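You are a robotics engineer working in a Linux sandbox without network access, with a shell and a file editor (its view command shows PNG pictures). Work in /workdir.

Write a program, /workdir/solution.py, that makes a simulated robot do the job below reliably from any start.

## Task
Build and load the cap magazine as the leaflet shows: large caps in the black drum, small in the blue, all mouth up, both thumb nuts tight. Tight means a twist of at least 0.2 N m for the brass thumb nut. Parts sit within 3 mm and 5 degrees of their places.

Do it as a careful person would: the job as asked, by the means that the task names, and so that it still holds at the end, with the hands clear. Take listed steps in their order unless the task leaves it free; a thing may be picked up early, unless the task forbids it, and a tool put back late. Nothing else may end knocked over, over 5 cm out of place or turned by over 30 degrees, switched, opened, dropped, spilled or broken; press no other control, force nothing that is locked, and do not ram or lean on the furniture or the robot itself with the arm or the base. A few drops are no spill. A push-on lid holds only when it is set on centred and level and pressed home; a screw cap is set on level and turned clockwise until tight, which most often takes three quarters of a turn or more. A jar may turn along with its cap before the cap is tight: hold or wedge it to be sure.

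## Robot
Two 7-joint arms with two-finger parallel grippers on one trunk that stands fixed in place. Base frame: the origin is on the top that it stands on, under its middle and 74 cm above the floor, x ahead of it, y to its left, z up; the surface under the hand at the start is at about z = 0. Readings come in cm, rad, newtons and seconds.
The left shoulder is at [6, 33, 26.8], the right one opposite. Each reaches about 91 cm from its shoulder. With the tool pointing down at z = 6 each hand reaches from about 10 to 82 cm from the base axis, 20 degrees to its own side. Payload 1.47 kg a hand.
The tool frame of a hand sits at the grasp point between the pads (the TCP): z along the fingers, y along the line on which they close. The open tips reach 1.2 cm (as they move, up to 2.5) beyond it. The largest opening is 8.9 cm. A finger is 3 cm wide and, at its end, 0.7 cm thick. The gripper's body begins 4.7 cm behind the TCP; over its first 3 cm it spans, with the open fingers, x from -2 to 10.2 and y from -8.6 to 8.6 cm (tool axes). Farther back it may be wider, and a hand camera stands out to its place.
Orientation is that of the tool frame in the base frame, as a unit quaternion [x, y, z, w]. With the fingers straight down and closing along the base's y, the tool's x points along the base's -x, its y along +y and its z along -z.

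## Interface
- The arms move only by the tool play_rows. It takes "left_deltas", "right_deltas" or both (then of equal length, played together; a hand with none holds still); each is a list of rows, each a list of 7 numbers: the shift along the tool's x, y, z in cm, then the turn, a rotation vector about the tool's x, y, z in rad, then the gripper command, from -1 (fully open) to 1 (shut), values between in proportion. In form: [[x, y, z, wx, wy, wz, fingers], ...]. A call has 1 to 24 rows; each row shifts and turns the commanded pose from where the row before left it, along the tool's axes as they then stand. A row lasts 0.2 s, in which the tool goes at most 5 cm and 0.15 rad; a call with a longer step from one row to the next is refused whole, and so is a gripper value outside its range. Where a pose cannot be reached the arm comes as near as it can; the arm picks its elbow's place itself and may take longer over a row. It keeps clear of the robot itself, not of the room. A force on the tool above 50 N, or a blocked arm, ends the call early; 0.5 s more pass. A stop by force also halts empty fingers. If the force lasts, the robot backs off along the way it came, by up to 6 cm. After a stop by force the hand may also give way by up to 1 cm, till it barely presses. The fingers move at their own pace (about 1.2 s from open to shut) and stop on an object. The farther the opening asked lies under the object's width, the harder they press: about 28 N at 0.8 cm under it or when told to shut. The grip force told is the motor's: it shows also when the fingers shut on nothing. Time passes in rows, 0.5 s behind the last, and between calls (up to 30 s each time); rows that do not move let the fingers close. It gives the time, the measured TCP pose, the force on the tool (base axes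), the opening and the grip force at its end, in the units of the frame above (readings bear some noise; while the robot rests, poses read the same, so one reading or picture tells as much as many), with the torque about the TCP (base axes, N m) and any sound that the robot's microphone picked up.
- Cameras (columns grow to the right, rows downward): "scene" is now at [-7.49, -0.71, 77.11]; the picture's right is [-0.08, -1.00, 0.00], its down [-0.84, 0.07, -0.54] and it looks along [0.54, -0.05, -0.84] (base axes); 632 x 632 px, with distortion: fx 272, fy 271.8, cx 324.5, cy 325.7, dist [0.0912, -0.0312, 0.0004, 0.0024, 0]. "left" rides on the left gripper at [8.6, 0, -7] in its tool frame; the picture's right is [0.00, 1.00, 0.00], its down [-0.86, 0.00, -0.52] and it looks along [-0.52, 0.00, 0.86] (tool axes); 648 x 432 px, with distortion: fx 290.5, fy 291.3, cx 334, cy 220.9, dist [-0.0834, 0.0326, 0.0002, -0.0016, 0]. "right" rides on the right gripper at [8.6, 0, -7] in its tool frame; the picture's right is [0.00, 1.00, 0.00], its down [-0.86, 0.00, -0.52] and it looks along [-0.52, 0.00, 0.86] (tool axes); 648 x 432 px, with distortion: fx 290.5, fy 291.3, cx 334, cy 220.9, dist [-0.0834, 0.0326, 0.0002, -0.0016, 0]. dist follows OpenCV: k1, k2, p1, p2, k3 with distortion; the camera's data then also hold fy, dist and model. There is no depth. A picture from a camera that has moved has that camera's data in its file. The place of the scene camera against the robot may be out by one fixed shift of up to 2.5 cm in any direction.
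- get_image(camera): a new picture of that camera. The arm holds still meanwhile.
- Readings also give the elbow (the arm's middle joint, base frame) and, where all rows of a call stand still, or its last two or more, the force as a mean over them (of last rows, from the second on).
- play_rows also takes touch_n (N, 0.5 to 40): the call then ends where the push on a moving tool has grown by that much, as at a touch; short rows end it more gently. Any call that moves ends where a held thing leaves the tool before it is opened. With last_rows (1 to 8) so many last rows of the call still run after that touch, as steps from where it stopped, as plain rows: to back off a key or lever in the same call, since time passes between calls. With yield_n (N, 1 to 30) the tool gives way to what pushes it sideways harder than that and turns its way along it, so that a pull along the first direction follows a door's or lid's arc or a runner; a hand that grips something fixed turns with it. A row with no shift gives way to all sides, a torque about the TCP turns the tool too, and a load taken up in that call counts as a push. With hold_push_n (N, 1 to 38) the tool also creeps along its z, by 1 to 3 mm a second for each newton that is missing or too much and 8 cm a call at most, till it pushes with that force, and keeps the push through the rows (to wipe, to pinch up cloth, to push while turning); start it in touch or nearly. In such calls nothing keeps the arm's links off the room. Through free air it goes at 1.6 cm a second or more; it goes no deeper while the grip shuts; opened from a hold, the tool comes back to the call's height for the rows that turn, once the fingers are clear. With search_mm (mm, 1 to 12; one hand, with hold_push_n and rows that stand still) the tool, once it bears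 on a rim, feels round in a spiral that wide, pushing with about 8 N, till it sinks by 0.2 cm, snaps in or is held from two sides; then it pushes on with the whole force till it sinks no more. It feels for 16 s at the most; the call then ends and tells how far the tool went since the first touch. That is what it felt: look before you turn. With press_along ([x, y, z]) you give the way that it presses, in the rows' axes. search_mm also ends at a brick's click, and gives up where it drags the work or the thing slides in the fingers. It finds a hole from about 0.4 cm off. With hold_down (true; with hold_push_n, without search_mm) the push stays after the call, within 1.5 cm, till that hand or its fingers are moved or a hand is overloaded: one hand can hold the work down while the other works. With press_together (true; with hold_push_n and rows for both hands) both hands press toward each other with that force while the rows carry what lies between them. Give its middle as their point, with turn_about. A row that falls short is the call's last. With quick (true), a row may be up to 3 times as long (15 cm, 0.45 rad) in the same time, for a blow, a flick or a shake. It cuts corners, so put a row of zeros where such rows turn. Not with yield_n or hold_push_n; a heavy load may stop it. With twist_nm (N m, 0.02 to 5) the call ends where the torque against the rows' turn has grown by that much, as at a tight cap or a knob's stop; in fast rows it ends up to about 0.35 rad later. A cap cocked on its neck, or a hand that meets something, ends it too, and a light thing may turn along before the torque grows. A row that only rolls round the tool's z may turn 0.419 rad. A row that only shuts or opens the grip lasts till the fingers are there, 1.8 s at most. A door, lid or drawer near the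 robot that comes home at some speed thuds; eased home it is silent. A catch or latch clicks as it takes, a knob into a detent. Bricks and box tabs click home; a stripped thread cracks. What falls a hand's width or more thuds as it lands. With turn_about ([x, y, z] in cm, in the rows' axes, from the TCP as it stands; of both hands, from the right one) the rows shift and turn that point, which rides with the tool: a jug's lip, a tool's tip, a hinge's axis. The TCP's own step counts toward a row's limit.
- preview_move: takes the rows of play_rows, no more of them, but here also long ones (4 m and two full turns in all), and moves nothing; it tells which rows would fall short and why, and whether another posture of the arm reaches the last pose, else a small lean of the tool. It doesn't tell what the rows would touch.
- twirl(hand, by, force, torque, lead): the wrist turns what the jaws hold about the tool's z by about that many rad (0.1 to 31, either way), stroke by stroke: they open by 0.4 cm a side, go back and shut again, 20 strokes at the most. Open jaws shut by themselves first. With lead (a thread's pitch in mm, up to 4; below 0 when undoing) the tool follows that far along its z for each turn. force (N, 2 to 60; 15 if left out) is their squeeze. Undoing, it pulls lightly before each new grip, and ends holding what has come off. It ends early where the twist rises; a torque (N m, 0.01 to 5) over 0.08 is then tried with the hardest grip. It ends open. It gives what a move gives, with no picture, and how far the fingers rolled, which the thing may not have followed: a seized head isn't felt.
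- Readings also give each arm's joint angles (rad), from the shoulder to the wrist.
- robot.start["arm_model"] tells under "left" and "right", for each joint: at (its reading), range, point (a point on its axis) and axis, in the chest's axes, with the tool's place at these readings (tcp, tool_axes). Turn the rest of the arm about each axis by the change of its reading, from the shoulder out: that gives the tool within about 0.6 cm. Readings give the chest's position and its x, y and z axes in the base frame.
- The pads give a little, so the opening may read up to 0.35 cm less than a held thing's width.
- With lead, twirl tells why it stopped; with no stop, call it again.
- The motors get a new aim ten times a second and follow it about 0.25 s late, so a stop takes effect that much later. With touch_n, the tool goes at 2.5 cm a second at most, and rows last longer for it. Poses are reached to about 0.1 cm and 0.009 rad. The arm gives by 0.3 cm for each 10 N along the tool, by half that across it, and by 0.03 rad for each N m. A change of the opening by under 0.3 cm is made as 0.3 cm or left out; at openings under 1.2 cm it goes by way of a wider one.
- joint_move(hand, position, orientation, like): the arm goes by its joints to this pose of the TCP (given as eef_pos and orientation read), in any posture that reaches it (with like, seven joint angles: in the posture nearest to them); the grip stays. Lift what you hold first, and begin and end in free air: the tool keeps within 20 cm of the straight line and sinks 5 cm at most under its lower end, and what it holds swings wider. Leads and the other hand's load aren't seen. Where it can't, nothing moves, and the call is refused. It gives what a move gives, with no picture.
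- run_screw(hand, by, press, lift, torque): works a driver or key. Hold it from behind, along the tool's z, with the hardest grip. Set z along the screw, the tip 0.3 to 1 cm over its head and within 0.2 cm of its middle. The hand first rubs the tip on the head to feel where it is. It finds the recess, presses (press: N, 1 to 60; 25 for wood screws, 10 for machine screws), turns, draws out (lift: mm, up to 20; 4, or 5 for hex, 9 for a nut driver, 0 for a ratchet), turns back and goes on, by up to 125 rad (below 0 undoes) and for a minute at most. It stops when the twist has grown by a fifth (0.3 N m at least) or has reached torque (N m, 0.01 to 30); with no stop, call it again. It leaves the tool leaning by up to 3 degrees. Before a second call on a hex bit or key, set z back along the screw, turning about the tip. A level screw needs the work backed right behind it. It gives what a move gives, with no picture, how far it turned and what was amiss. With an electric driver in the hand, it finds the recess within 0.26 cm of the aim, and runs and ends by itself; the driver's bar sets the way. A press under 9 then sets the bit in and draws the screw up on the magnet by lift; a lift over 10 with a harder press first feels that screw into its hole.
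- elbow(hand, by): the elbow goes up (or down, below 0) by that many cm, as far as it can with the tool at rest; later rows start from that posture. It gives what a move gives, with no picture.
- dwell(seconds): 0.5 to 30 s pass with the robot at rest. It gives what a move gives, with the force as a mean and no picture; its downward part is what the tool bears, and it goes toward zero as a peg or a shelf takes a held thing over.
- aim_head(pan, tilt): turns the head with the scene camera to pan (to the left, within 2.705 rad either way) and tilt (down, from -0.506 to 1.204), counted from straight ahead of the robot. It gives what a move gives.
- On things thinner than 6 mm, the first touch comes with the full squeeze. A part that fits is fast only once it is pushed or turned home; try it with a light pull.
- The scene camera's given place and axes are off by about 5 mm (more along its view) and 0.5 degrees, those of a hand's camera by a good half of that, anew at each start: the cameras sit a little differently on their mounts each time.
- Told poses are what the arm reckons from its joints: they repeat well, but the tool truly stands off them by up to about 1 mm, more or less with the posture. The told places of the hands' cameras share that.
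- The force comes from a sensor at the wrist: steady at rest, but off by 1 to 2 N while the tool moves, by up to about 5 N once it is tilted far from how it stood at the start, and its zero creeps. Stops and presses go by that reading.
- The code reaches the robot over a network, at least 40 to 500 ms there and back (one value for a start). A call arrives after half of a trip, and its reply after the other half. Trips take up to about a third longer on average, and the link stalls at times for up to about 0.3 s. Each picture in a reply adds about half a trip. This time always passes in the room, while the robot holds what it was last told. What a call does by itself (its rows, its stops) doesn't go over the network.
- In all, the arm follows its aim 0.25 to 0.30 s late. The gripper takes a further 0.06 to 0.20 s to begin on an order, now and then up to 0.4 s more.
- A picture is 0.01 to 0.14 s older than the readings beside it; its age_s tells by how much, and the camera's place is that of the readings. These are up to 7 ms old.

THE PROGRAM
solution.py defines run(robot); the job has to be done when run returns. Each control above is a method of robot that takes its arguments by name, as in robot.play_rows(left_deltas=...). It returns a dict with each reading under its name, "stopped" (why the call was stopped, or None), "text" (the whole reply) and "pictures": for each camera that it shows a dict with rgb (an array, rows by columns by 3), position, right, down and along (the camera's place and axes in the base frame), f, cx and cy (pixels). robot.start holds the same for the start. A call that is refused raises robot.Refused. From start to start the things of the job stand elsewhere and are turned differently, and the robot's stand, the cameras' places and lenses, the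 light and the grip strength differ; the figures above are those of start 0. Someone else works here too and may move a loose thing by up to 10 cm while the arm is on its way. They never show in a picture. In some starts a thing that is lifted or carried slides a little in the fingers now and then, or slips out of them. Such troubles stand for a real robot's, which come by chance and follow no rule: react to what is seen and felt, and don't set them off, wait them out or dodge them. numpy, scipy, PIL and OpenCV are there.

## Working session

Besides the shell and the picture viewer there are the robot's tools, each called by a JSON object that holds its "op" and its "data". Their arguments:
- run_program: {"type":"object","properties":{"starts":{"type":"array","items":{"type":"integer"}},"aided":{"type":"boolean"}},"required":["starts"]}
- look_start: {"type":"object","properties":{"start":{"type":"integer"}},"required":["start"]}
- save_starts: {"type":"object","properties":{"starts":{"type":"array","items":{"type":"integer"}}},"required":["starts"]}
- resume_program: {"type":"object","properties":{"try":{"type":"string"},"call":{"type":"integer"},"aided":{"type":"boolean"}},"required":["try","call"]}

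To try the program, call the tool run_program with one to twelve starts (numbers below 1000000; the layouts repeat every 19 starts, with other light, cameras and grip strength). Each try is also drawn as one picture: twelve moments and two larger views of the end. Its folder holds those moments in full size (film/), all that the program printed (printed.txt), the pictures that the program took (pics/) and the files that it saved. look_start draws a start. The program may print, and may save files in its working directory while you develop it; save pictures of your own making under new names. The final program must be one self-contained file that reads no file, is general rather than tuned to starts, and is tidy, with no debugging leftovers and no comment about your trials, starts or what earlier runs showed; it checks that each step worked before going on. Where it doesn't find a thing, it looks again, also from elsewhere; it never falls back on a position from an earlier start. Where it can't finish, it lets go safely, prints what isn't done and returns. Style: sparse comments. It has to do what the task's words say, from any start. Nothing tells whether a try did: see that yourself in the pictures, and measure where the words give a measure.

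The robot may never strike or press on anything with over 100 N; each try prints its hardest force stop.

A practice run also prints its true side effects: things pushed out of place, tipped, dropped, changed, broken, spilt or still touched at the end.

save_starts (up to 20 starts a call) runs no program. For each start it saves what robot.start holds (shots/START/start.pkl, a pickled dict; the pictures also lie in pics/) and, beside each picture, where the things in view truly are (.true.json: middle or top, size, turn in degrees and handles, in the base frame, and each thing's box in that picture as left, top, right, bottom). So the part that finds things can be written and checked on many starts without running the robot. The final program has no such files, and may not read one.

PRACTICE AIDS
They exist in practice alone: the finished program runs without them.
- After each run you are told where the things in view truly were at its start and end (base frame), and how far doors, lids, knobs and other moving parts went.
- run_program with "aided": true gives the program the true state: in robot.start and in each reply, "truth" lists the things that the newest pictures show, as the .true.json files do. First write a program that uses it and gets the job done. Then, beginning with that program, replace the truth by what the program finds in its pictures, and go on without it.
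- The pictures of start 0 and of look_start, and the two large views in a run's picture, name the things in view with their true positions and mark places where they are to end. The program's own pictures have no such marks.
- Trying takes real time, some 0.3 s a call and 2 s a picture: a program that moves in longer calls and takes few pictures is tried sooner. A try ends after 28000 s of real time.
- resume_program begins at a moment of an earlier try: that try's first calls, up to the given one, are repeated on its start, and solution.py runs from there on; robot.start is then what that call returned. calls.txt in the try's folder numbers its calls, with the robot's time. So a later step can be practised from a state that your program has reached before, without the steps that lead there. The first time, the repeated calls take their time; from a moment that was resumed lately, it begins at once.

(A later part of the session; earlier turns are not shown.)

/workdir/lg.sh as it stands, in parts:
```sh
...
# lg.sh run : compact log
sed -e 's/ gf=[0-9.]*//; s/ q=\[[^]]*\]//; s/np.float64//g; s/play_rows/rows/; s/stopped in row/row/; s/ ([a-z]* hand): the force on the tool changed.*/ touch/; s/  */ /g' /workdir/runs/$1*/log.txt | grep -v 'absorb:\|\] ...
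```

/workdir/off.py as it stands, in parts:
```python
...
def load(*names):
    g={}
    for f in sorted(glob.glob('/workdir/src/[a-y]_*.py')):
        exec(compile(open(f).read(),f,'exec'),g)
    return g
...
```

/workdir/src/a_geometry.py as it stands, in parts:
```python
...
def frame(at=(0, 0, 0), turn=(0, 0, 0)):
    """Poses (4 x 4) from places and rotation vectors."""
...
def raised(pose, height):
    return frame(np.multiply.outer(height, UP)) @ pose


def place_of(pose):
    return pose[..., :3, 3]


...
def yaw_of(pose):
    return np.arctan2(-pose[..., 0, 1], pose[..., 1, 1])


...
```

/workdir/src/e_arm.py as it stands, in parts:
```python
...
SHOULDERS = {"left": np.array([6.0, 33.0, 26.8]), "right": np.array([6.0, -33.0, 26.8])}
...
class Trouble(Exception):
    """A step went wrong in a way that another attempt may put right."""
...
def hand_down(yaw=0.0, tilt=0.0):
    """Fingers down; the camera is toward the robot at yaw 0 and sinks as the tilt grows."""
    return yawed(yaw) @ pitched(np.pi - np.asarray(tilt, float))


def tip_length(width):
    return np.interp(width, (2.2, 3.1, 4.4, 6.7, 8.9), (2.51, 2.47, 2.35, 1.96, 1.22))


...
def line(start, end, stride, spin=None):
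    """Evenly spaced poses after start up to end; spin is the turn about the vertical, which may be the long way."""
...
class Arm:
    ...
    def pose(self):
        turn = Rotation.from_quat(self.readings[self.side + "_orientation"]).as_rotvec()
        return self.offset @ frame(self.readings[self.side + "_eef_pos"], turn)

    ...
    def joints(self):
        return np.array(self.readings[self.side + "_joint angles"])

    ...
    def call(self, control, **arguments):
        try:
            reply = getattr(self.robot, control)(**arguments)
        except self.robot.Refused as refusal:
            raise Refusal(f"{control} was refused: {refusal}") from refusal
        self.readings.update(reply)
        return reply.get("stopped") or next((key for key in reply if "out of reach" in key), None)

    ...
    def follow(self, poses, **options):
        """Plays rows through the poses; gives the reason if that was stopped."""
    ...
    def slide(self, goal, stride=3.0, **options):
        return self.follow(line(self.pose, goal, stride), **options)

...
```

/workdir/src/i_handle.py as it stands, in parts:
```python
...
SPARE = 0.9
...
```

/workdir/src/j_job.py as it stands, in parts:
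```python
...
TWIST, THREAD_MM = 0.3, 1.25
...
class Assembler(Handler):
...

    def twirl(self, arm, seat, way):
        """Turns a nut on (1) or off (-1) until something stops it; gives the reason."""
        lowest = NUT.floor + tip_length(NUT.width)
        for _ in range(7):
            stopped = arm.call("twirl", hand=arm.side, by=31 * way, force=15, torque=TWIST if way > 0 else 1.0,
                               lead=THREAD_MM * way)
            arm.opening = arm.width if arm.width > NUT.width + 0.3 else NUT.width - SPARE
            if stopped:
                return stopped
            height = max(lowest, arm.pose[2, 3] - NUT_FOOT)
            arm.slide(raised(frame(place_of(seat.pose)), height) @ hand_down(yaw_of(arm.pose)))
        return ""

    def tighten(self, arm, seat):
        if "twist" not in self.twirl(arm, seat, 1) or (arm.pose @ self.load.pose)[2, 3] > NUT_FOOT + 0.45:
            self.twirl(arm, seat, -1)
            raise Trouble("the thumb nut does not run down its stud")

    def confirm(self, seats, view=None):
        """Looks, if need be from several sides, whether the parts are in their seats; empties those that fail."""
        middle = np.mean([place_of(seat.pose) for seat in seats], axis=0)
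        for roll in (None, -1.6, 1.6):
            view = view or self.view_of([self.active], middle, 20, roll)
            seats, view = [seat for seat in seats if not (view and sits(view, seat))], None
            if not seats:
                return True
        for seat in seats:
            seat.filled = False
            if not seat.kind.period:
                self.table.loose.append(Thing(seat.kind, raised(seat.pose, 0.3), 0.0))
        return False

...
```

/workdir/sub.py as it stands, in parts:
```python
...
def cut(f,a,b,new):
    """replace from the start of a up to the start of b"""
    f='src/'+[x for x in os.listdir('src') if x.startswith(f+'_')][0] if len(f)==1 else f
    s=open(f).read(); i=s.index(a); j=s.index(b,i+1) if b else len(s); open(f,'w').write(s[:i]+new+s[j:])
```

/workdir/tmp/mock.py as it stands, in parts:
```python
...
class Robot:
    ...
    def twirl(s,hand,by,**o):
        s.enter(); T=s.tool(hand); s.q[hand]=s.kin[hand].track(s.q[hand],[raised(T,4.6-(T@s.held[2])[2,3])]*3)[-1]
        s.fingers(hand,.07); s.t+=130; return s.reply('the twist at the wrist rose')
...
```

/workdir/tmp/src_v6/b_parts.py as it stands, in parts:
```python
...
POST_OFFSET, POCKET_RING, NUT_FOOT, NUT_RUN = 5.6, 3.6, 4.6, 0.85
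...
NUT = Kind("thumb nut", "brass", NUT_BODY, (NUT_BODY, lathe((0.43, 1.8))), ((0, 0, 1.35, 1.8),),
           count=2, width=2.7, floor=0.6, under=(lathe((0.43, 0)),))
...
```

```bash
cd /workdir && for r in runs/026* runs/029*; do echo $r; grep "twirl" $r/log.txt | sed -e "s/{'by': 31, 'force': 15, 'torque': 0.3, 'lead': 1.25}//" -e "s/STOP the twist at the wrist rose to the torque asked for/STOP/" -e "s/'fingers rolled'://" -e "s/'strokes'://" -e 's/F=\[[^]]*\]//' -e 's/gf=[0-9.]*//' -e 's/twirl //' -e 's/n=0//'| cut -c1-170; done
```

```text
runs/026_start20
[284] t=453.1 r   [ 30.06 -12.43   8.02] yaw 34.8 tilt 0.1 w=4.17   q=[-0.0, -0.3, 0.8, 2.8, 0.4, 0.6, 3.0]  { 21.118,  7}
[286] t=515.2 r   [ 30.01 -12.44   7.76] yaw 24.4 tilt 0.5 w=4.17   q=[-0.2, -0.4, 1.0, 2.8, 0.5, 0.7, 3.1]  { 15.882,  6}
[288] t=539.1 r   [ 30.05 -12.43   7.68] yaw 124.6 tilt 0.4 w=4.23   q=[0.1, -0.3, 0.7, 2.8, 0.3, 0.6, 1.5] STOP { 1.1,  3}
[336] t=675.8 l   [ 30.08 -23.61   8.19] yaw -75.8 tilt 0.7 w=4.11   q=[0.5, 0.9, 0.9, 1.5, -0.7, 1.1, -2.9]  { 20.944,  7}
[338] t=737.8 l   [ 30.04 -23.65   7.85] yaw -65.9 tilt 0.7 w=4.11   q=[0.6, 0.9, 0.8, 1.5, -0.7, 1.1, -2.7]  { 15.533,  6}
[340] t=762.5 l   [ 30.04 -23.6    7.87] yaw 84.6 tilt 0.5 w=4.05   q=[0.9, 0.7, 0.4, 1.6, -0.3, 1.0, -0.3] STOP { 1.501,  3}
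runs/026_start21
[287] t=523.5 r   [35.04 -7.39  8.1 ] yaw 69.5 tilt 0.7 w=4.13   q=[0.4, -0.0, 0.3, 2.5, 0.0, 0.6, 2.7]  { 18.151,  7}
[289] t=586.2 r   [35.08 -7.41  7.83] yaw 69.2 tilt 0.7 w=4.13   q=[0.4, -0.0, 0.3, 2.5, 0.0, 0.6, 2.6]  { 15.708,  6}
[291] t=622.3 r   [35.06 -7.4   7.8 ] yaw -110.4 tilt 0.2 w=4.13   q=[0.4, -0.0, 0.3, 2.5, 0.0, 0.6, -0.5] STOP { 4.067,  4}
[323] t=739.5 l   [ 34.99 -18.61   8.07] yaw -65.3 tilt 0.6 w=4.17   q=[0.4, 0.8, 0.8, 1.7, -0.6, 1.0, -2.8]  { 19.199,  7}
[325] t=802.0 l   [ 34.96 -18.63   7.78] yaw -65.7 tilt 0.7 w=4.17   q=[0.4, 0.8, 0.9, 1.7, -0.7, 1.0, -2.8]  { 15.708,  6}
[327] t=836.9 l   [ 34.99 -18.64   7.77] yaw 98.8 tilt 0.4 w=4.2   q=[0.8, 0.6, 0.4, 1.7, -0.3, 0.9, -0.2] STOP { 3.194,  4}
runs/026_start25
[261] t=429.0 r   [35.02 -2.44  7.99] yaw 74.1 tilt 0.6 w=4.16   q=[0.6, 0.1, 0.2, 2.4, -0.0, 0.6, 2.7]  { 20.944,  7}
[263] t=490.9 r   [35.03 -2.42  7.55] yaw 73.4 tilt 0.6 w=4.16   q=[0.6, 0.1, 0.2, 2.4, -0.0, 0.6, 2.7]  { 15.708,  6}
[265] t=516.1 r   [34.97 -2.42  7.61] yaw -159.6 tilt 0.3 w=4.2   q=[0.5, 0.1, 0.4, 2.4, -0.1, 0.6, 0.5] STOP { 1.501,  3}
[280] t=595.7 r   [ 34.99 -13.59   8.09] yaw 55.1 tilt 0.3 w=4.16   q=[0.2, -0.1, 0.4, 2.7, 0.1, 0.6, 2.7]  { 18.151,  7}
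[282] t=658.2 r   [ 34.99 -13.63   7.65] yaw 55.4 tilt 0.5 w=4.11   q=[0.1, -0.1, 0.5, 2.7, 0.1, 0.6, 2.7]  { 15.708,  6}
[284] t=694.0 r   [ 34.98 -13.59   7.64] yaw -138.2 tilt 0.5 w=4.11   q=[0.3, -0.1, 0.2, 2.7, 0.0, 0.6, -0.2] STOP { 4.067,  4}
runs/026_start26
[322] t=598.5 r   [35.07 12.62  8.1 ] yaw 50.4 tilt 0.7 w=4.11   q=[1.4, 0.5, -0.5, 1.9, 0.3, 0.8, 3.1]  { 21.118,  7}
[324] t=662.0 r   [35.02 12.54  7.87] yaw 50.1 tilt 0.8 w=4.11   q=[1.4, 0.5, -0.5, 1.9, 0.3, 0.8, 3.1]  { 15.708,  6}
[326] t=699.8 r   [35.1  12.58  7.8 ] yaw -178.6 tilt 0.4 w=4.11   q=[1.0, 0.4, -0.0, 1.9, 0.0, 0.8, 1.0] STOP { 3.56,  4}
[341] t=783.1 r   [34.98  1.33  8.11] yaw 69.4 tilt 0.2 w=4.17   q=[0.8, 0.2, 0.1, 2.3, -0.0, 0.7, 2.8]  { 17.628,  7}
[343] t=847.1 r   [34.99  1.45  7.72] yaw 79.3 tilt 0.3 w=4.17   q=[0.8, 0.2, 0.1, 2.3, -0.0, 0.7, 2.7]  { 15.533,  6}
[345] t=883.9 r   [34.96  1.34  7.56] yaw -157.2 tilt 0.2 w=4.11   q=[0.5, 0.2, 0.4, 2.3, -0.1, 0.7, 0.6] STOP { 4.939,  4}
runs/026_start29
[275] t=471.2 r   [35.05 -2.36  8.03] yaw 69.6 tilt 0.3 w=4.12   q=[0.7, 0.1, 0.1, 2.4, -0.0, 0.6, 2.7]  { 20.769,  7}
[277] t=533.5 r   [35.08 -2.32  7.69] yaw 69.4 tilt 0.6 w=4.12   q=[0.6, 0.1, 0.2, 2.4, -0.0, 0.6, 2.7]  { 15.708,  6}
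[279] t=557.6 r   [35.02 -2.32  7.6 ] yaw 156.1 tilt 0.4 w=4.12   q=[0.5, 0.1, 0.3, 2.4, -0.0, 0.6, 1.3] STOP { 1.466,  3}
[294] t=636.5 r   [ 35.06 -13.57   8.1 ] yaw 55.2 tilt 0.3 w=4.12   q=[0.1, -0.1, 0.5, 2.7, 0.1, 0.6, 2.7]  { 17.104,  6}
[296] t=698.8 r   [ 35.03 -13.6    7.75] yaw 54.8 tilt 0.4 w=4.12   q=[0.1, -0.1, 0.5, 2.7, 0.1, 0.6, 2.7]  { 15.708,  6}
[298] t=734.9 r   [ 35.09 -13.59   7.68] yaw 162.5 tilt 0.5 w=4.12   q=[0.3, -0.1, 0.3, 2.7, 0.1, 0.6, 0.9] STOP { 4.992,  4}
runs/026_start30
[276] t=436.7 r   [35.03  2.62  7.98] yaw 69.8 tilt 0.7 w=4.12   q=[0.8, 0.2, 0.1, 2.3, -0.0, 0.7, 2.8]  { 19.722,  7}
[278] t=499.7 r   [35.01  2.52  7.68] yaw 79.7 tilt 0.8 w=4.12   q=[0.8, 0.2, 0.1, 2.3, -0.0, 0.6, 2.7]  { 15.533,  6}
[280] t=525.7 r   [35.08  2.58  7.62] yaw 151.6 tilt 0.2 w=4.12   q=[0.6, 0.2, 0.2, 2.3, -0.1, 0.7, 1.4] STOP { 2.304,  3}
[308] t=623.0 r   [35.02 -8.7   8.11] yaw 71.0 tilt 0.5 w=4.12   q=[0.4, -0.0, 0.3, 2.6, 0.0, 0.6, 2.6]  { 18.151,  7}
[310] t=686.0 r   [35.04 -8.61  7.78] yaw 71.2 tilt 0.5 w=4.12   q=[0.3, -0.0, 0.4, 2.6, 0.0, 0.6, 2.6]  { 15.708,  6}
[312] t=722.3 r   [35.02 -8.64  7.67] yaw -113.9 tilt 0.1 w=4.12   q=[0.4, -0.0, 0.3, 2.6, 0.0, 0.6, -0.5] STOP { 4.032,  4}
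runs/026_start32
[353] t=545.5 l   [57.55  0.02  8.11] yaw -30.2 tilt 0.3 w=4.16   q=[0.1, 0.7, 0.7, 1.6, -0.5, 1.0, -2.8]  { 17.802,  7}
[355] t=608.9 l   [57.55 -0.02  7.65] yaw -30.6 tilt 0.6 w=4.16   q=[0.0, 0.8, 0.7, 1.5, -0.6, 1.0, -2.8]  { 15.708,  6}
[357] t=666.9 l   [57.51  0.01  7.7 ] yaw 166.7 tilt 0.3 w=4.16   q=[0.5, 0.6, 0.1, 1.6, -0.1, 0.9, 0.4] STOP { 5.48,  7}
[372] t=749.3 l   [46.35  0.07  7.8 ] yaw -50.1 tilt 0.8 w=4.12   q=[-0.1, 0.5, 0.8, 2.0, -0.5, 0.8, -3.0]  { 19.199,  7}
[374] t=812.0 l   [46.36  0.03  7.37] yaw -50.7 tilt 0.7 w=4.07   q=[-0.1, 0.5, 0.9, 2.0, -0.6, 0.8, -3.0]  { 15.708,  6}
[376] t=885.3 l   [46.38  0.02  7.69] yaw 67.2 tilt 0.5 w=4.12   q=[0.2, 0.4, 0.5, 2.0, -0.3, 0.8, -1.1]  { 10.437,  8}
[378] t=898.3 l   [46.37  0.04  7.66] yaw 61.8 tilt 0.2 w=4.12   q=[0.2, 0.4, 0.5, 2.0, -0.3, 0.8, -1.2] STOP { 0.017,  2}
runs/026_start33
[283] t=501.1 r   [35.03 -2.31  8.01] yaw 70.2 tilt 1.0 w=4.26   q=[0.6, 0.1, 0.2, 2.4, -0.0, 0.6, 2.7]  { 20.769,  7}
[285] t=563.4 r   [35.01 -2.37  7.57] yaw 70.4 tilt 0.7 w=4.1   q=[0.6, 0.1, 0.2, 2.4, -0.0, 0.6, 2.7]  { 15.708,  6}
[287] t=624.5 r   [35.01 -2.35  7.51] yaw -101.1 tilt 0.1 w=4.07   q=[0.4, 0.1, 0.4, 2.4, -0.1, 0.6, -0.5] STOP { 7.627,  6}
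[302] t=710.4 r   [ 34.99 -13.61   8.04] yaw 14.5 tilt 0.8 w=4.1   q=[-0.6, -0.4, 1.2, 2.6, 0.6, 0.7, 3.1]  { 19.897,  7}
[304] t=773.8 r   [ 35.03 -13.59   7.73] yaw 14.5 tilt 0.5 w=4.1   q=[-0.6, -0.4, 1.3, 2.6, 0.6, 0.7, 3.1]  { 15.708,  6}
[306] t=801.0 r   [ 35.08 -13.44   7.67] yaw 53.2 tilt 0.2 w=4.14   q=[-0.5, -0.2, 1.1, 2.6, 0.4, 0.6, 2.5] STOP { 2.635,  3}
runs/026_start34
[329] t=662.5 r   [30.04  2.57  7.98] yaw 81.6 tilt 1.0 w=4.1   q=[0.7, 0.1, 0.3, 2.4, -0.0, 0.6, 2.7]  { 17.453,  7}
[331] t=726.0 r   [30.03  2.51  7.5 ] yaw 81.1 tilt 0.9 w=4.1   q=[0.7, 0.1, 0.2, 2.4, -0.1, 0.7, 2.7]  { 15.708,  6}
[333] t=762.6 r   [30.07  2.63  7.61] yaw -146.8 tilt 0.8 w=4.1   q=[0.5, 0.1, 0.4, 2.4, -0.1, 0.6, 0.5] STOP { 4.939,  4}
[348] t=845.5 r   [30.06 -8.67  8.08] yaw 24.5 tilt 1.0 w=4.14   q=[-0.4, -0.4, 1.2, 2.7, 0.6, 0.7, 3.1]  { 18.675,  7}
[350] t=910.3 r   [30.06 -8.62  7.68] yaw 24.1 tilt 0.3 w=4.14   q=[-0.4, -0.4, 1.3, 2.7, 0.6, 0.7, 3.1]  { 15.708,  6}
[352] t=946.3 r   [30.01 -8.64  7.78] yaw -143.6 tilt 0.2 w=4.1   q=[0.2, -0.2, 0.6, 2.7, 0.2, 0.6, 0.0] STOP { 3.595,  4}
runs/026_start43
[271] t=447.8 r   [34.98  2.58  8.  ] yaw 69.6 tilt 0.8 w=4.16   q=[0.9, 0.2, 0.0, 2.3, -0.0, 0.7, 2.8]  { 20.769,  7}
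[273] t=510.1 r   [34.98  2.54  7.72] yaw 68.9 tilt 0.3 w=4.16   q=[0.8, 0.2, 0.1, 2.3, -0.0, 0.7, 2.8]  { 15.708,  6}
[275] t=534.5 r   [34.91  2.57  7.64] yaw 138.9 tilt 0.1 w=4.2   q=[0.7, 0.2, 0.2, 2.3, -0.1, 0.7, 1.7] STOP { 1.449,  3}
[291] t=622.5 l   [35.02 -8.6   8.  ] yaw -65.2 tilt 0.8 w=4.12   q=[0.0, 0.6, 1.0, 2.1, -0.6, 0.9, -2.9]  { 19.199,  7}
[293] t=684.7 l   [35.02 -8.59  7.72] yaw -65.6 tilt 0.9 w=4.12   q=[0.0, 0.6, 1.0, 2.1, -0.6, 0.8, -2.9]  { 15.708,  6}
[295] t=711.1 l   [35.02 -8.57  7.71] yaw -8.5 tilt 0.1 w=4.12   q=[0.2, 0.5, 0.8, 2.1, -0.5, 0.8, -2.0] STOP { 2.321,  3}
runs/029_start35
[442] t=769.4 l   [34.99 12.53  8.31] yaw -20.5 tilt 0.4 w=4.13   q=[0.6, -0.1, -0.0, 2.6, -0.0, 0.6, -2.9]  { 19.199,  7}
[444] t=832.2 l   [34.96 12.54  8.06] yaw -10.4 tilt 0.6 w=4.13   q=[0.5, -0.1, 0.1, 2.6, -0.0, 0.6, -2.7]  { 15.533,  6}
[446] t=868.2 l   [34.96 12.56  7.94] yaw 129.8 tilt 0.1 w=4.13   q=[0.4, -0.1, 0.3, 2.6, 0.1, 0.6, -0.3] STOP { 3.403,  4}
[461] t=949.7 l   [34.99  1.36  8.18] yaw -25.0 tilt 0.7 w=4.13   q=[0.3, 0.1, 0.5, 2.4, -0.1, 0.7, -2.7]  { 19.548,  7}
[463] t=1012.8 l   [34.98  1.32  7.88] yaw -25.5 tilt 0.8 w=4.13   q=[0.2, 0.1, 0.6, 2.4, -0.2, 0.7, -2.6]  { 15.708,  6}
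[465] t=1038.8 l   [34.91  1.29  7.77] yaw 49.8 tilt 0.1 w=4.13   q=[0.3, 0.1, 0.5, 2.4, -0.1, 0.6, -1.4] STOP { 2.304,  3}
runs/029_start36
[285] t=437.0 r   [35.   -7.43  8.08] yaw 74.9 tilt 0.5 w=4.16   q=[0.4, -0.0, 0.3, 2.5, 0.0, 0.6, 2.5]  { 17.279,  7}
[287] t=499.7 r   [35.   -7.42  7.73] yaw 64.6 tilt 0.4 w=4.16   q=[0.4, -0.0, 0.3, 2.5, 0.0, 0.6, 2.7]  { 15.882,  6}
[289] t=536.6 r   [34.99 -7.39  7.58] yaw 179.4 tilt 0.4 w=4.12   q=[0.4, 0.0, 0.4, 2.5, 0.0, 0.6, 0.7] STOP { 4.765,  4}
[304] t=615.6 r   [ 34.98 -18.59   8.05] yaw 3.1 tilt 0.7 w=4.12   q=[-0.6, -0.5, 1.2, 2.7, 0.7, 0.8, 3.1]  { 18.5,  7}
[306] t=678.4 r   [ 35.1  -18.64   7.67] yaw 2.5 tilt 0.4 w=4.12   q=[-0.7, -0.5, 1.2, 2.7, 0.7, 0.7, 3.1]  { 15.708,  6}
[308] t=739.2 r   [ 35.   -18.54   7.5 ] yaw 135.8 tilt 0.3 w=4.08   q=[0.0, -0.2, 0.5, 2.8, 0.2, 0.6, 1.1]  { 5.568,  7}
[310] t=752.4 r   [ 34.91 -18.52   7.73] yaw 132.9 tilt 0.2 w=4.12   q=[0.0, -0.2, 0.5, 2.8, 0.2, 0.6, 1.2] STOP { 0.017,  2}
runs/029_start37
[285] t=540.3 r   [ 35.02 -17.4    7.93] yaw 44.9 tilt 0.6 w=4.16   q=[0.0, -0.2, 0.5, 2.7, 0.2, 0.6, 2.7]  { 18.326,  7}
[287] t=603.3 r   [ 35.04 -17.4    7.52] yaw 44.7 tilt 0.1 w=4.16   q=[-0.0, -0.2, 0.6, 2.7, 0.2, 0.6, 2.7]  { 15.708,  6}
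[289] t=674.1 r   [ 35.04 -17.47   7.42] yaw -88.9 tilt 0.1 w=4.2   q=[0.4, -0.2, 0.1, 2.7, 0.0, 0.6, -1.1] STOP { 7.732,  8}
[336] t=821.5 l   [ 35.02 -28.68   8.09] yaw -59.9 tilt 0.5 w=4.11   q=[0.8, 1.0, 0.7, 1.1, -0.6, 1.2, -2.8]  { 20.42,  7}
[338] t=884.9 l   [ 34.99 -28.67   7.78] yaw -60.3 tilt 0.6 w=4.11   q=[0.8, 1.0, 0.7, 1.1, -0.6, 1.2, -2.8]  { 15.708,  6}
[340] t=910.8 l   [ 34.96 -28.68   7.77] yaw 63.5 tilt 0.3 w=4.11   q=[0.9, 0.9, 0.3, 1.1, -0.3, 1.1, -0.8] STOP { 1.885,  3}
runs/029_start38
[327] t=581.2 r   [42.34  0.03  8.12] yaw 64.8 tilt 1.2 w=4.12   q=[0.8, 0.3, -0.0, 2.2, 0.0, 0.7, 2.8]  { 16.406,  6}
[329] t=644.1 r   [42.4   0.06  7.88] yaw 64.3 tilt 0.9 w=4.12   q=[0.8, 0.3, -0.1, 2.2, 0.0, 0.7, 2.7]  { 15.708,  6}
[331] t=681.2 r   [42.46  0.01  7.79] yaw 137.9 tilt 0.3 w=4.12   q=[0.6, 0.3, 0.1, 2.1, -0.0, 0.7, 1.5] STOP { 5.393,  4}
[346] t=763.5 r   [53.67  0.08  8.05] yaw 29.7 tilt 0.4 w=4.12   q=[0.9, 0.6, -0.4, 1.7, 0.3, 0.9, 3.1]  { 17.279,  7}
[348] t=826.9 r   [53.58 -0.02  7.78] yaw 29.7 tilt 0.6 w=4.12   q=[0.9, 0.6, -0.4, 1.7, 0.3, 0.9, 3.1]  { 15.708,  6}
[350] t=863.9 r   [53.58  0.04  7.64] yaw 157.0 tilt 0.5 w=4.12   q=[0.6, 0.5, 0.0, 1.8, -0.0, 0.9, 1.0] STOP { 4.957,  4}
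runs/029_start41
[287] t=504.4 r   [34.95  7.53  7.93] yaw 69.1 tilt 1.2 w=4.12   q=[1.0, 0.3, -0.0, 2.1, 0.0, 0.7, 2.9]  { 17.628,  7}
[289] t=567.4 r   [35.01  7.62  7.65] yaw 78.8 tilt 0.6 w=4.12   q=[1.0, 0.3, -0.0, 2.1, -0.0, 0.7, 2.7]  { 15.533,  6}
[291] t=603.8 r   [34.96  7.54  7.59] yaw -144.1 tilt 0.5 w=4.12   q=[0.6, 0.3, 0.3, 2.1, -0.2, 0.7, 0.4] STOP { 4.503,  4}
[307] t=697.1 r   [34.98 -3.72  7.36] yaw 74.6 tilt 0.5 w=4.08   q=[0.7, 0.1, 0.1, 2.4, -0.0, 0.6, 2.7]  { 17.802,  7}
[309] t=760.3 r   [35.03 -3.59  7.36] yaw 74.3 tilt 0.6 w=4.08   q=[0.6, 0.1, 0.2, 2.4, -0.0, 0.6, 2.6]  { 15.708,  6}
[311] t=796.6 r   [34.98 -3.64  7.59] yaw -117.2 tilt 0.2 w=4.12   q=[0.4, 0.1, 0.4, 2.4, -0.1, 0.6, -0.3] STOP { 4.049,  4}
runs/029_start42
[302] t=478.3 r   [35.2   2.61  8.07] yaw 74.9 tilt 0.5 w=4.2   q=[0.8, 0.2, 0.1, 2.3, -0.0, 0.7, 2.7]  { 17.802,  7}
[304] t=540.9 r   [35.15  2.58  7.81] yaw 75.0 tilt 0.8 w=4.2   q=[0.8, 0.2, 0.1, 2.3, -0.0, 0.7, 2.7]  { 15.708,  6}
[306] t=588.2 r   [35.17  2.57  7.76] yaw -147.0 tilt 0.3 w=4.17   q=[0.5, 0.2, 0.4, 2.3, -0.1, 0.7, 0.4] STOP { 7.016,  5}
[322] t=665.6 r   [35.1  -8.67  7.96] yaw 64.6 tilt 0.5 w=4.17   q=[0.3, -0.0, 0.4, 2.6, 0.0, 0.6, 2.7]  { 17.977,  7}
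[324] t=727.5 r   [35.15 -8.67  7.64] yaw 64.7 tilt 1.0 w=4.17   q=[0.3, -0.0, 0.4, 2.6, 0.0, 0.6, 2.7]  { 15.708,  6}
[326] t=763.7 r   [35.18 -8.63  7.57] yaw 156.2 tilt 0.3 w=4.13   q=[0.3, -0.0, 0.3, 2.6, 0.0, 0.6, 1.1] STOP { 4.241,  4}
runs/029_start46
[286] t=465.0 r   [52.38 -0.11  8.17] yaw 30.7 tilt 0.5 w=4.11   q=[0.9, 0.5, -0.3, 1.8, 0.2, 0.8, 3.1]  { 16.755,  6}
[288] t=527.8 r   [52.49 -0.    7.97] yaw 30.3 tilt 0.4 w=4.11   q=[1.0, 0.5, -0.4, 1.8, 0.3, 0.9, 3.1]  { 15.708,  6}
[290] t=574.8 r   [52.44 -0.1   7.91] yaw 123.7 tilt 0.0 w=4.11   q=[0.7, 0.5, -0.1, 1.8, 0.1, 0.8, 1.6] STOP { 5.393,  5}
[305] t=653.8 r   [63.58 -0.08  8.12] yaw 40.1 tilt 0.1 w=4.11   q=[0.7, 0.9, -0.4, 1.2, 0.3, 1.1, 2.8]  { 17.104,  6}
[307] t=716.3 r   [63.63 -0.07  7.98] yaw 39.9 tilt 0.7 w=4.11   q=[0.8, 0.9, -0.4, 1.3, 0.3, 1.1, 2.8]  { 15.708,  6}
[309] t=755.0 r   [63.61 -0.    7.91] yaw 126.3 tilt 0.6 w=4.17   q=[0.6, 0.8, -0.1, 1.2, 0.1, 1.1, 1.4] STOP { 5.428,  4}
runs/029_start47
[274] t=441.4 l   [57.57 -0.    8.08] yaw -40.8 tilt 0.3 w=4.12   q=[-0.0, 0.8, 0.8, 1.6, -0.7, 1.1, -2.9]  { 21.118,  7}
[276] t=503.4 l   [57.66 -0.12  7.82] yaw -30.6 tilt 0.6 w=4.12   q=[0.0, 0.8, 0.7, 1.6, -0.6, 1.0, -2.8]  { 15.533,  6}
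[278] t=528.5 l   [57.6  -0.07  7.75] yaw 65.3 tilt 0.5 w=4.12   q=[0.2, 0.7, 0.4, 1.6, -0.3, 1.0, -1.2] STOP { 2.321,  3}
[294] t=614.0 r   [46.41 -0.06  7.98] yaw 23.7 tilt 0.8 w=4.12   q=[1.4, 0.5, -0.8, 2.0, 0.5, 0.8, 3.1]  { 18.151,  7}
[296] t=676.7 r   [46.46 -0.03  7.73] yaw 23.1 tilt 0.6 w=4.12   q=[1.4, 0.5, -0.8, 2.0, 0.5, 0.8, 3.1]  { 15.708,  6}
[298] t=721.7 r   [46.38 -0.03  7.59] yaw -105.0 tilt 0.3 w=4.12   q=[0.7, 0.4, 0.0, 2.0, -0.0, 0.7, -0.6] STOP { 4.067,  5}
runs/029_start69
```

```bash
cd /workdir && cp -r src tmp/src_v7 && cat sub.py && python - <<'EOF'
from sub import *
cut('j','    def twirl(self','    def confirm(self','''    def twirl(self, arm, seat, way):
        """Turns a nut on (1) or off (-1) until something stops it; gives the reason and how far the fingers rolled."""
        lowest, rolled = NUT.floor + tip_length(NUT.width), 0.0
        for _ in range(7):
            stopped = arm.call("twirl", hand=arm.side, by=31 * way, force=15, torque=TWIST if way > 0 else 1.0,
                               lead=THREAD_MM * way)
            arm.opening = arm.width if arm.width > NUT.width + 0.3 else NUT.width - SPARE
            rolled += self.readings.get("fingers rolled", 0.0)
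            if stopped:
                return stopped, rolled
            unwind = -arm.joints[6] * np.sign(SHOULDERS[arm.side][1])
            centred = raised(frame(place_of(seat.pose)), max(lowest, arm.pose[2, 3] - NUT_FOOT))
            arm.slide(centred @ hand_down(yaw_of(arm.pose)))
            arm.follow(line(arm.pose, centred @ hand_down(yaw_of(arm.pose) + unwind), 3.0, unwind))
        return "", rolled

    def tighten(self, arm, seat):
        stopped, rolled = self.twirl(arm, seat, 1)
        cocked = rolled < 22 and (arm.pose @ self.load.pose)[2, 3] > NUT_FOOT + 0.45
        if cocked or "twist" not in stopped:
            self.twirl(arm, seat, -1)
            raise Trouble("the thumb nut does not run down its stud")

''')
EOF
grep -n "twirl" tmp/mock.py; sed -n 1,200p tmp/mock.py
```

```text
import os; os.chdir('/workdir')
def sub(f,a,b,cnt=1):
    f='src/'+[x for x in os.listdir('src') if x.startswith(f+'_')][0] if len(f)==1 else f
    s=open(f).read(); assert a in s,(f,a); open(f,'w').write(s.replace(a,b,cnt))
def cut(f,a,b,new):
    """replace from the start of a up to the start of b"""
    f='src/'+[x for x in os.listdir('src') if x.startswith(f+'_')][0] if len(f)==1 else f
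    s=open(f).read(); i=s.index(a); j=s.index(b,i+1) if b else len(s); open(f,'w').write(s[:i]+new+s[j:])
99:    def twirl(s,hand,by,**o):
# kinematic mock: python tmp/mock.py layouts(comma) [drop probability] [seed] [v]
import sys, pickle, glob, time, traceback, io, os
import numpy as np
G={}
for f in sorted(glob.glob('/workdir/src/[a-y]_*.py')): exec(compile(open(f).read(),f,'exec'),G)
globals().update({k:v for k,v in G.items() if not k.startswith('__')})
np.set_printoptions(precision=2,suppress=True,linewidth=170)
L=pickle.load(open('/workdir/tmp/layouts.pkl','rb')); KINDS={k.name:k for k in LOOSE}
V=len(sys.argv)>4
def say(*a):
    if V: print(*a)
GRAY=np.full((432,648,3),(120,130,135),np.uint8)
class Robot:
    class Refused(Exception): pass
    def __init__(s,n,p,seed):
        st=pickle.load(open(f'/workdir/shots/{n}/start.pkl','rb')); st.pop('pictures',None)
        s.start=st; s.p=p; s.rng=np.random.default_rng(seed+100*n); s.t=0; s.calls=0
        s.kin={h:Arm(s,h,{}) for h in SHOULDERS}
        s.q={h:np.array(st[h+'_joint angles']) for h in SHOULDERS}; s.w={h:8.8 for h in SHOULDERS}
        s.world=Table(L[n]['bench'],L[n]['leaflet']); s.world.loose=[Thing(KINDS[k],P.copy()) for k,P in L[n]['things']]; s.world.lay_out(1)
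        s.held=None; s.events=[]; s.mingap=9; s.cpu=time.process_time(); s.think=0
    def tool(s,h): return s.kin[h].chain(s.q[h])[2]
    def reply(s,stopped=None,**more):
        out=dict(stopped=stopped,time_s=s.t,**more); s.calls+=1; s.t+=0.5
        for h in SHOULDERS:
            T=s.tool(h); out.update({h+'_eef_pos':place_of(T).tolist(),h+'_orientation':Rotation.from_matrix(T[:3,:3]).as_quat().tolist(),h+'_width':s.w[h],h+'_joint angles':s.q[h].tolist()})
        s.cpu=time.process_time(); return out
    def enter(s): s.think+=time.process_time()-s.cpu
    def check(s,h,path):
        o='left' if h=='right' else 'right'
        ob=np.array([(x,y,0,0,0,r,z-r,z+r) for x,y,z,r in s.kin[o].balls(s.q[o],8.8) if r>1.5])
        g=Mover.gaps(s.kin[h],path,s.w[h],np.vstack([s.world.obstacles(),ob])).min()
        if g<-0.12 and s.held is None or g<-0.5: s.events.append(f'COLLISION {g:.2f} {h} at {place_of(s.tool(h))}'); say(s.events[-1])
    def settle(s,th,fell=False):
        for seat in s.world.seats:
            if seat.kind is th.kind and not seat.filled and apart(seat.pose,th.pose)<.25 and th.pose[2,3]<seat.mouth and th.upright: seat.filled=True; return
        c=th.middle; k=th.kind
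        if fell: c=c+np.r_[s.rng.normal(0,1.2,2),0]
        how=s.rng.integers(3) if fell and k is NUT else -1
        if how==2: th.pose=frame(th.middle)@pitched(np.pi)@frame((0,0,-.9))
        if how==0: th.pose=frame(th.middle)@frame((0,0,-.9))
        if fell and k in CAPS or how==1 or abs(th.pose[2,2])<.5:
            hd=s.rng.uniform(0,7) if fell else np.arctan2(th.pose[1,2],th.pose[0,2]); P=frame((0,0,k.radius))@yawed(hd)@pitched(np.pi/2)@frame((0,0,-k.height/2))
        elif th.pose[2,2]>0: P=yawed(yaw_of(th.pose))
        else: P=frame((0,0,k.height))@pitched(np.pi)
        for i in range(300):
            at=c*(1,1,0)+np.r_[s.rng.normal(0,.05*i,2),0]; pts=carried(frame(at)@P,k.shell)
            if beside(pts,s.world.obstacles()).min()>(.05 if fell else -.1): th.pose=frame(at)@P; break
            if k in CAPS and beside(at,prisms_of(BASE,s.world.bench))<0 and beside(pts,[p for m in s.world.mounted for p in prisms_of(m.kind,m.pose)]+[(*place_of(p)[:2],0,0,0,.8,0,0) for p in s.world.posts]).min()>0.05:
                th.pose=frame(at+1.4*UP)@P; break
        if not fell and i>0: s.events.append(f'bad set-down {k.name}')
        s.world.loose.append(th)
    def fingers(s,h,g):
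        want=4.44*(1-g)-.04; T=s.tool(h)
        if s.held and s.held[0]==h:
            if want>s.w[h]+.1: th=s.held[1]; th.pose=T@s.held[2]; s.held=None; s.settle(th); s.w[h]=want; s.t+=.5
            return
        if want<s.w[h]-.1:
            for th in s.world.loose:
                m=carried(np.linalg.inv(T),[th.middle])[0]
                if abs(m[0])<2.3 and abs(m[1])<.5 and -1<m[2]<3.6:
                    wd=th.kind.height if abs(dot(th.pose[:3,2],T[:3,1]))>.7 else th.kind.width
                    if want<wd: s.world.loose.remove(th); s.held=(h,th,np.linalg.inv(T)@th.pose); s.w[h]=wd-.03; s.t+=.7; s.fuse=s.rng.integers(2,14) if s.rng.random()<s.p and th.kind.name in os.environ.get('ONLY',th.kind.name) else -1; return
        s.t+=abs(want-s.w[h])/7; s.w[h]=want
    def slip(s,h):
        if s.held and s.held[0]==h:
            s.fuse-=1
            if s.fuse==0:
                th=s.held[1]; th.pose=s.tool(h)@s.held[2]; s.held=None; s.settle(th,True); s.w[h]=th.kind.width-.9; s.events.append('drop '+th.kind.name); say('   DROP',th.kind.name,th.middle); return True
    def play_rows(s,left_deltas=None,right_deltas=None,**o):
        s.enter(); h='left' if left_deltas else 'right'; rows=np.array(left_deltas or right_deltas)
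        if len(rows)>24 or np.linalg.norm(rows[:,:3],axis=1).max()>5 or np.linalg.norm(rows[:,3:6],axis=1).max()>.15: raise s.Refused('row too long')
        T0=T=s.tool(h); path=[]; stopped=None
        for r in rows:
            s.fingers(h,r[6]); new=T@frame(r[:3],r[3:6]); s.t+=max(.2,np.linalg.norm(r[:3])/2.5*('touch_n' in o))
            if 'touch_n' in o and s.held and Thing(s.held[1].kind,new@s.held[2]).bottom<-.12: stopped='force on the tool changed'; break
            q=s.kin[h].track(s.q[h],np.concatenate([line(T,new,1.0),[new]]))
            if q is None: s.events.append(f'SHORT {h} {place_of(new)}'); say(s.events[-1]); break
            s.q[h]=q[-1]; T=new; path.append(q[-1])
            if np.linalg.norm(r[:3])>.3 and s.slip(h): stopped='the held thing left the tool'; break
        if 'hold_push_n' in o and s.w[h]<.2:
            for th in list(s.world.loose):
                if np.linalg.norm((carried(T0,[(0,0,2.5)])[0]-th.middle)[:2])<1.6 and not th.kind.period:
                    d=(place_of(T)-place_of(T0))*(1,1,0); ax=th.pose[:3,2]
                    if abs(ax[2])<.5: d=(d+ax*dot(d,ax))/2
                    th.pose=frame(d)@th.pose
                    if th.bottom>1 and beside(th.middle,s.world.ledges())>0: s.world.loose.remove(th); s.settle(th,True)
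        elif path: s.check(h,np.array(path))
        return s.reply(stopped)
    def joint_move(s,hand,position,orientation,like):
        s.enter(); goal=frame(position,Rotation.from_quat(orientation).as_rotvec()); q=s.kin[hand].track(np.array(like),[goal]*4)
        if q is None or s.rng.random()<.03: raise s.Refused('no way')
        if s.table_known: s.check(hand,np.linspace(s.q[hand],q[-1],20))
        s.t+=1+abs(q[-1]-s.q[hand]).max(); s.q[hand]=q[-1]; return s.reply()
    table_known=False
    def preview_move(s,left_deltas=None,right_deltas=None):
        s.t+=.4; h='left' if left_deltas else 'right'; r=np.array(left_deltas or right_deltas)[0]; T=s.tool(h)@frame(r[:3],r[3:6])
        return dict(text='fall short' if clearance(placed_balls(T,hand_balls(s.w[h]))[None],KEEP_OUT[-4:])[0]<float(os.environ.get('FUSS',.15)) else 'ok')
    def twirl(s,hand,by,**o):
        s.enter(); T=s.tool(hand); s.q[hand]=s.kin[hand].track(s.q[hand],[raised(T,4.6-(T@s.held[2])[2,3])]*3)[-1]
        s.fingers(hand,.07); s.t+=130; return s.reply('the twist at the wrist rose')
    def get_image(s,camera):
        s.enter(); E=s.tool(camera)@frame(CAMERA); R=E[:3,:3]; s.t+=.3
        return s.reply(pictures={camera:dict(rgb=GRAY,f=290.,fy=290.,cx=330.,cy=220.,dist=[0]*5,position=place_of(E),right=R@(0,1,0),down=R@unit(np.array((-.86,0,-.52))),along=R@unit(np.array((-.52,0,.86))))})
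R=None
def visible(view,t):
    ray=t.middle-place_of(view.eye)
    return np.linalg.norm(ray)<52 and ray@view.eye[:3,2]>3 and view.sample(view.open,view.project(carried(t.pose,t.kind.body))).mean()>.6
G['find_things']=lambda view,kinds,floor:[Thing(t.kind,t.pose.copy(),.6) for t in R.world.loose if t.kind in kinds and visible(view,t) and floor(view.project(t.middle)) is not None and (floor(view.project(t.middle))>0)!=t.on_table]
def fake_refine(view,thing):
    c=[t for t in R.world.loose if t.kind is thing.kind and np.linalg.norm(t.middle-thing.middle)<.3]
    return (c[0].pose.copy(),.8) if c else (thing.pose,.1)
G['stance']=lambda views,seat:(SL.append(sum(ramp(np.linalg.norm(unit(place_of(v.eye)-seat.middle)[:2]),.35,.7) for v in views)),np.zeros((2,3)))[1]
SL=[]
G['gleams']=lambda *a:False
G['find_leaning']=lambda views,kind,near:next((Thing(kind,t.pose.copy(),.7) for t in R.world.loose if t.kind is kind),Thing(kind,frame(near),0))
G['refine']=fake_refine; G['fit_held']=lambda v,k,p:p
G['sits']=lambda v,seat,*a:any(s.filled and s.kind is seat.kind and apart(s.pose,seat.pose)<.1 for s in R.world.seats)
View.discount=lambda s,o:None
Table.is_gone=staticmethod(lambda view,t:visible(view,t) and not any(x.kind is t.kind and np.linalg.norm(x.middle-t.middle)<.5 for x in R.world.loose))
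def fb(s): R.table_known=True; return Table(R.world.bench,R.world.bench@R.world.leaflet)
Surveyor.find_bench=fb; Surveyor.read_labels=lambda s,v:1
View.fit=lambda s,pose,*a,**k:(pose,.9,1)
G['find_screws']=lambda v,b:[(i,p) for i,p in enumerate(carried(b,SCREWS))]
G['calibrate']=lambda sights,b:(b,{h:(np.eye(4),np.eye(4)) for h in SHOULDERS},.1)
def trace(cls,name,f):
    old=getattr(cls,name)
    def g(*a,**k):
        r=old(*a,**k); f(r,*a); return r
    setattr(cls,name,g)
PL=[]
trace(Handler,'drag',lambda r,j,th,p:(PL.append((p.cost,'drag',True)),say('   DRAG',th.middle,p.arm.side,p.shift,f'cost {p.cost:.1f} tilt {np.degrees(np.arccos(min(1,-p.grasp[2,2]))):.0f}')))
trace(Handler,'take',lambda _,j,th,r:(PL.append((r.cost,th.kind.name,r.end is None)),say(f't={R.t:.0f} take',th.kind.name,th.middle,r.arm.side,f'cost {r.cost:.1f} tilt {np.degrees(np.arccos(min(1,-r.grasp[2,2]))):.0f}','RESCUE %.1f'%r.width if r.end is None else '')))
_init=Trouble.__init__
def ti(s,m): _init(s,m); say('   trouble:',m)
Trouble.__init__=ti
def one(n,p,seed):
    global R
    R=Robot(n,p,seed); job=Assembler(R); PL.clear(); SL.clear(); t0=time.time()
    try: job.work()
    except Trouble as e: job.troubles.append('FATAL '+str(e))
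    except Exception: traceback.print_exc()
    job.withdraw()
    import collections
    print(n,'OK  ' if all(s.filled for s in R.world.seats) else 'FAIL '+str([s.kind.name for s in R.world.seats if not s.filled][:1]),f't={R.t:.0f} think={R.think:.0f} calls={R.calls} takes={len(PL)} rescues={sum(p[2] for p in PL)} slant={min(SL or [0]):.1f} maxcost={max([p[0] for p in PL] or [0]):.1f}',dict(collections.Counter(t[:50] for t in job.troubles if 'left the tool' not in t)),[e for e in R.events if not e.startswith('drop')][:4],'drops',sum(e.startswith('drop') for e in R.events),flush=True)
    return job
if __name__=='__main__':
    ns=range(19) if sys.argv[1]=='all' else [int(x) for x in sys.argv[1].split(',')]
    for n in ns: one(n,float(sys.argv[2]) if len(sys.argv)>2 else 0,int(sys.argv[3]) if len(sys.argv)>3 else 0)
```

```bash
cd /workdir && cat tmp/d87.py; for r in runs/029*; do echo $r $(grep "confirm" $r/log.txt | grep -v "\[\]$" | sed -e 's/.*\] \[/[/' | tr '\n' ' ' | cut -c1-400); done
```

```text
import sys; sys.path.insert(0,'/workdir')
from off import *
G=identify.__globals__
run=sys.argv[1]; P=np.array([float(sys.argv[2]),float(sys.argv[3]),0]); ns=[int(x) for x in sys.argv[4:]]
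S=pickle.load(open(glob.glob(f'runs/{run}*')[0]+'/states.pkl','rb')); last=list(S.values())[8]
ims=[]
oi=G['identify']; of=G['fit_round']
def fr(view,kinds,pixel,floor):
    r=of(view,kinds,pixel,floor)
    if np.linalg.norm((view.ground(pixel,1)-P)[:2])<2: print('   fit',r[0],r[1],r[2].kind.name,r[2].middle,r[2].pose[2,2])
    return r
def idf(view,kinds,pixel,depth,floor):
    r=oi(view,kinds,pixel,depth,floor)
    if np.linalg.norm((view.ground(pixel,1)-P)[:2])<2:
        core = pixel + depth * box((-0.6, -0.3, 0, 0.3, 0.6), (-0.6, -0.3, 0, 0.3, 0.6), (0,))[:, :2]
        print('  id',[k.name for k in kinds],depth/view.scale(P),floor,r and r.kind.name,'warm',np.median(view.sample(view.warmth, core)),[view.sample(view.tints[t], core).mean() for t in METALS])
    return r
G['identify']=idf; G['fit_round']=fr
for n,f,s,v in views(run,ns):
    t=Table(last['bench'],last['bench']@last['leaflet']); print(n); t.absorb(v)
    print('  ->',[(x.kind.name,x.middle) for x in t.loose if np.linalg.norm((x.middle-P)[:2])<2])
    ims.append(crop(v,[(frame(P),[SMALL_CAP.body],(0,255,0))],half=30,text=str(n)))
    w=v.colour.copy(); v.colour=np.log(8+255*np.dstack([v.tints['metal']*v.open,v.tints['brass'],v.tints['table']])); ims.append(crop(v,[(frame(P),[SMALL_CAP.body],(0,255,0))],half=30))
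sheet(ims,6)
runs/029_start35 [0, 0, 0, 0, 0, 0, 0, 0, 0, 0, 0, 0, 0, 0, 0, 0] [0, 0, 0, 0, 0, 0, 0, 0, 0, 0, 0, 0, 0, 0, 0, 0]
runs/029_start36 [0, 0, 0, 0, 0, 0, 0, 0, 0, 0, 0, 0, 0, 0, 0, 0] [0, 0, 0, 0, 0, 0, 0, 0, 0, 0, 0, 0, 0, 0, 0, 0]
runs/029_start37 [0, 0, 0, 0, 0, 0, 0, 0, 0, 0, 0, 0, 0, 0, 0, 0] [0, 0, 0, 0, 0, 0, 0, 0, 0, 0, 0, 0, 0, 0, 0, 0]
runs/029_start38 [0, 0, 0, 0, 0, 0, 0, 0, 0, 0, 0, 0, 0, 0, 0, 0] [0, 0, 0, 0, 0, 0, 0, 0, 0, 0, 0, 0, 0, 0, 0, 0]
runs/029_start41 [0, 0, 0, 0, 0, 0, 0, 0, 0, 0, 0, 0, 0, 0, 0, 0] [0, 0, 0, 0, 0, 0, 0, 0, 0, 0, 0, 0, 0, 0, 0, 0]
runs/029_start42 [0, 0, 0, 0, 0, 9, 0, 0, 0, 0, 2, 0, 0, 0, 0, 0] [0, 0, 0, 0, 0, 0, 0, 0, 0, 0, 2, 0, 0, 0, 0, 0] [0, 0, 0, 0, 0, 0, 0, 0, 0, 0, 2, 0, 0, 0, 0, 0]
runs/029_start46 [0, 0, 0, 0, 0, 0, 0, 0, 0, 0, 0, 0, 0, 0, 0, 0] [0, 0, 0, 0, 0, 0, 0, 0, 0, 0, 0, 0, 0, 0, 0, 0]
runs/029_start47 [0, 0, 0, 0, 0, 0, 0, 0, 0, 0, 0, 0, 0, 0, 0, 0] [0, 0, 0, 0, 0, 0, 0, 0, 0, 0, 0, 0, 0, 0, 0, 0]
runs/029_start69
```

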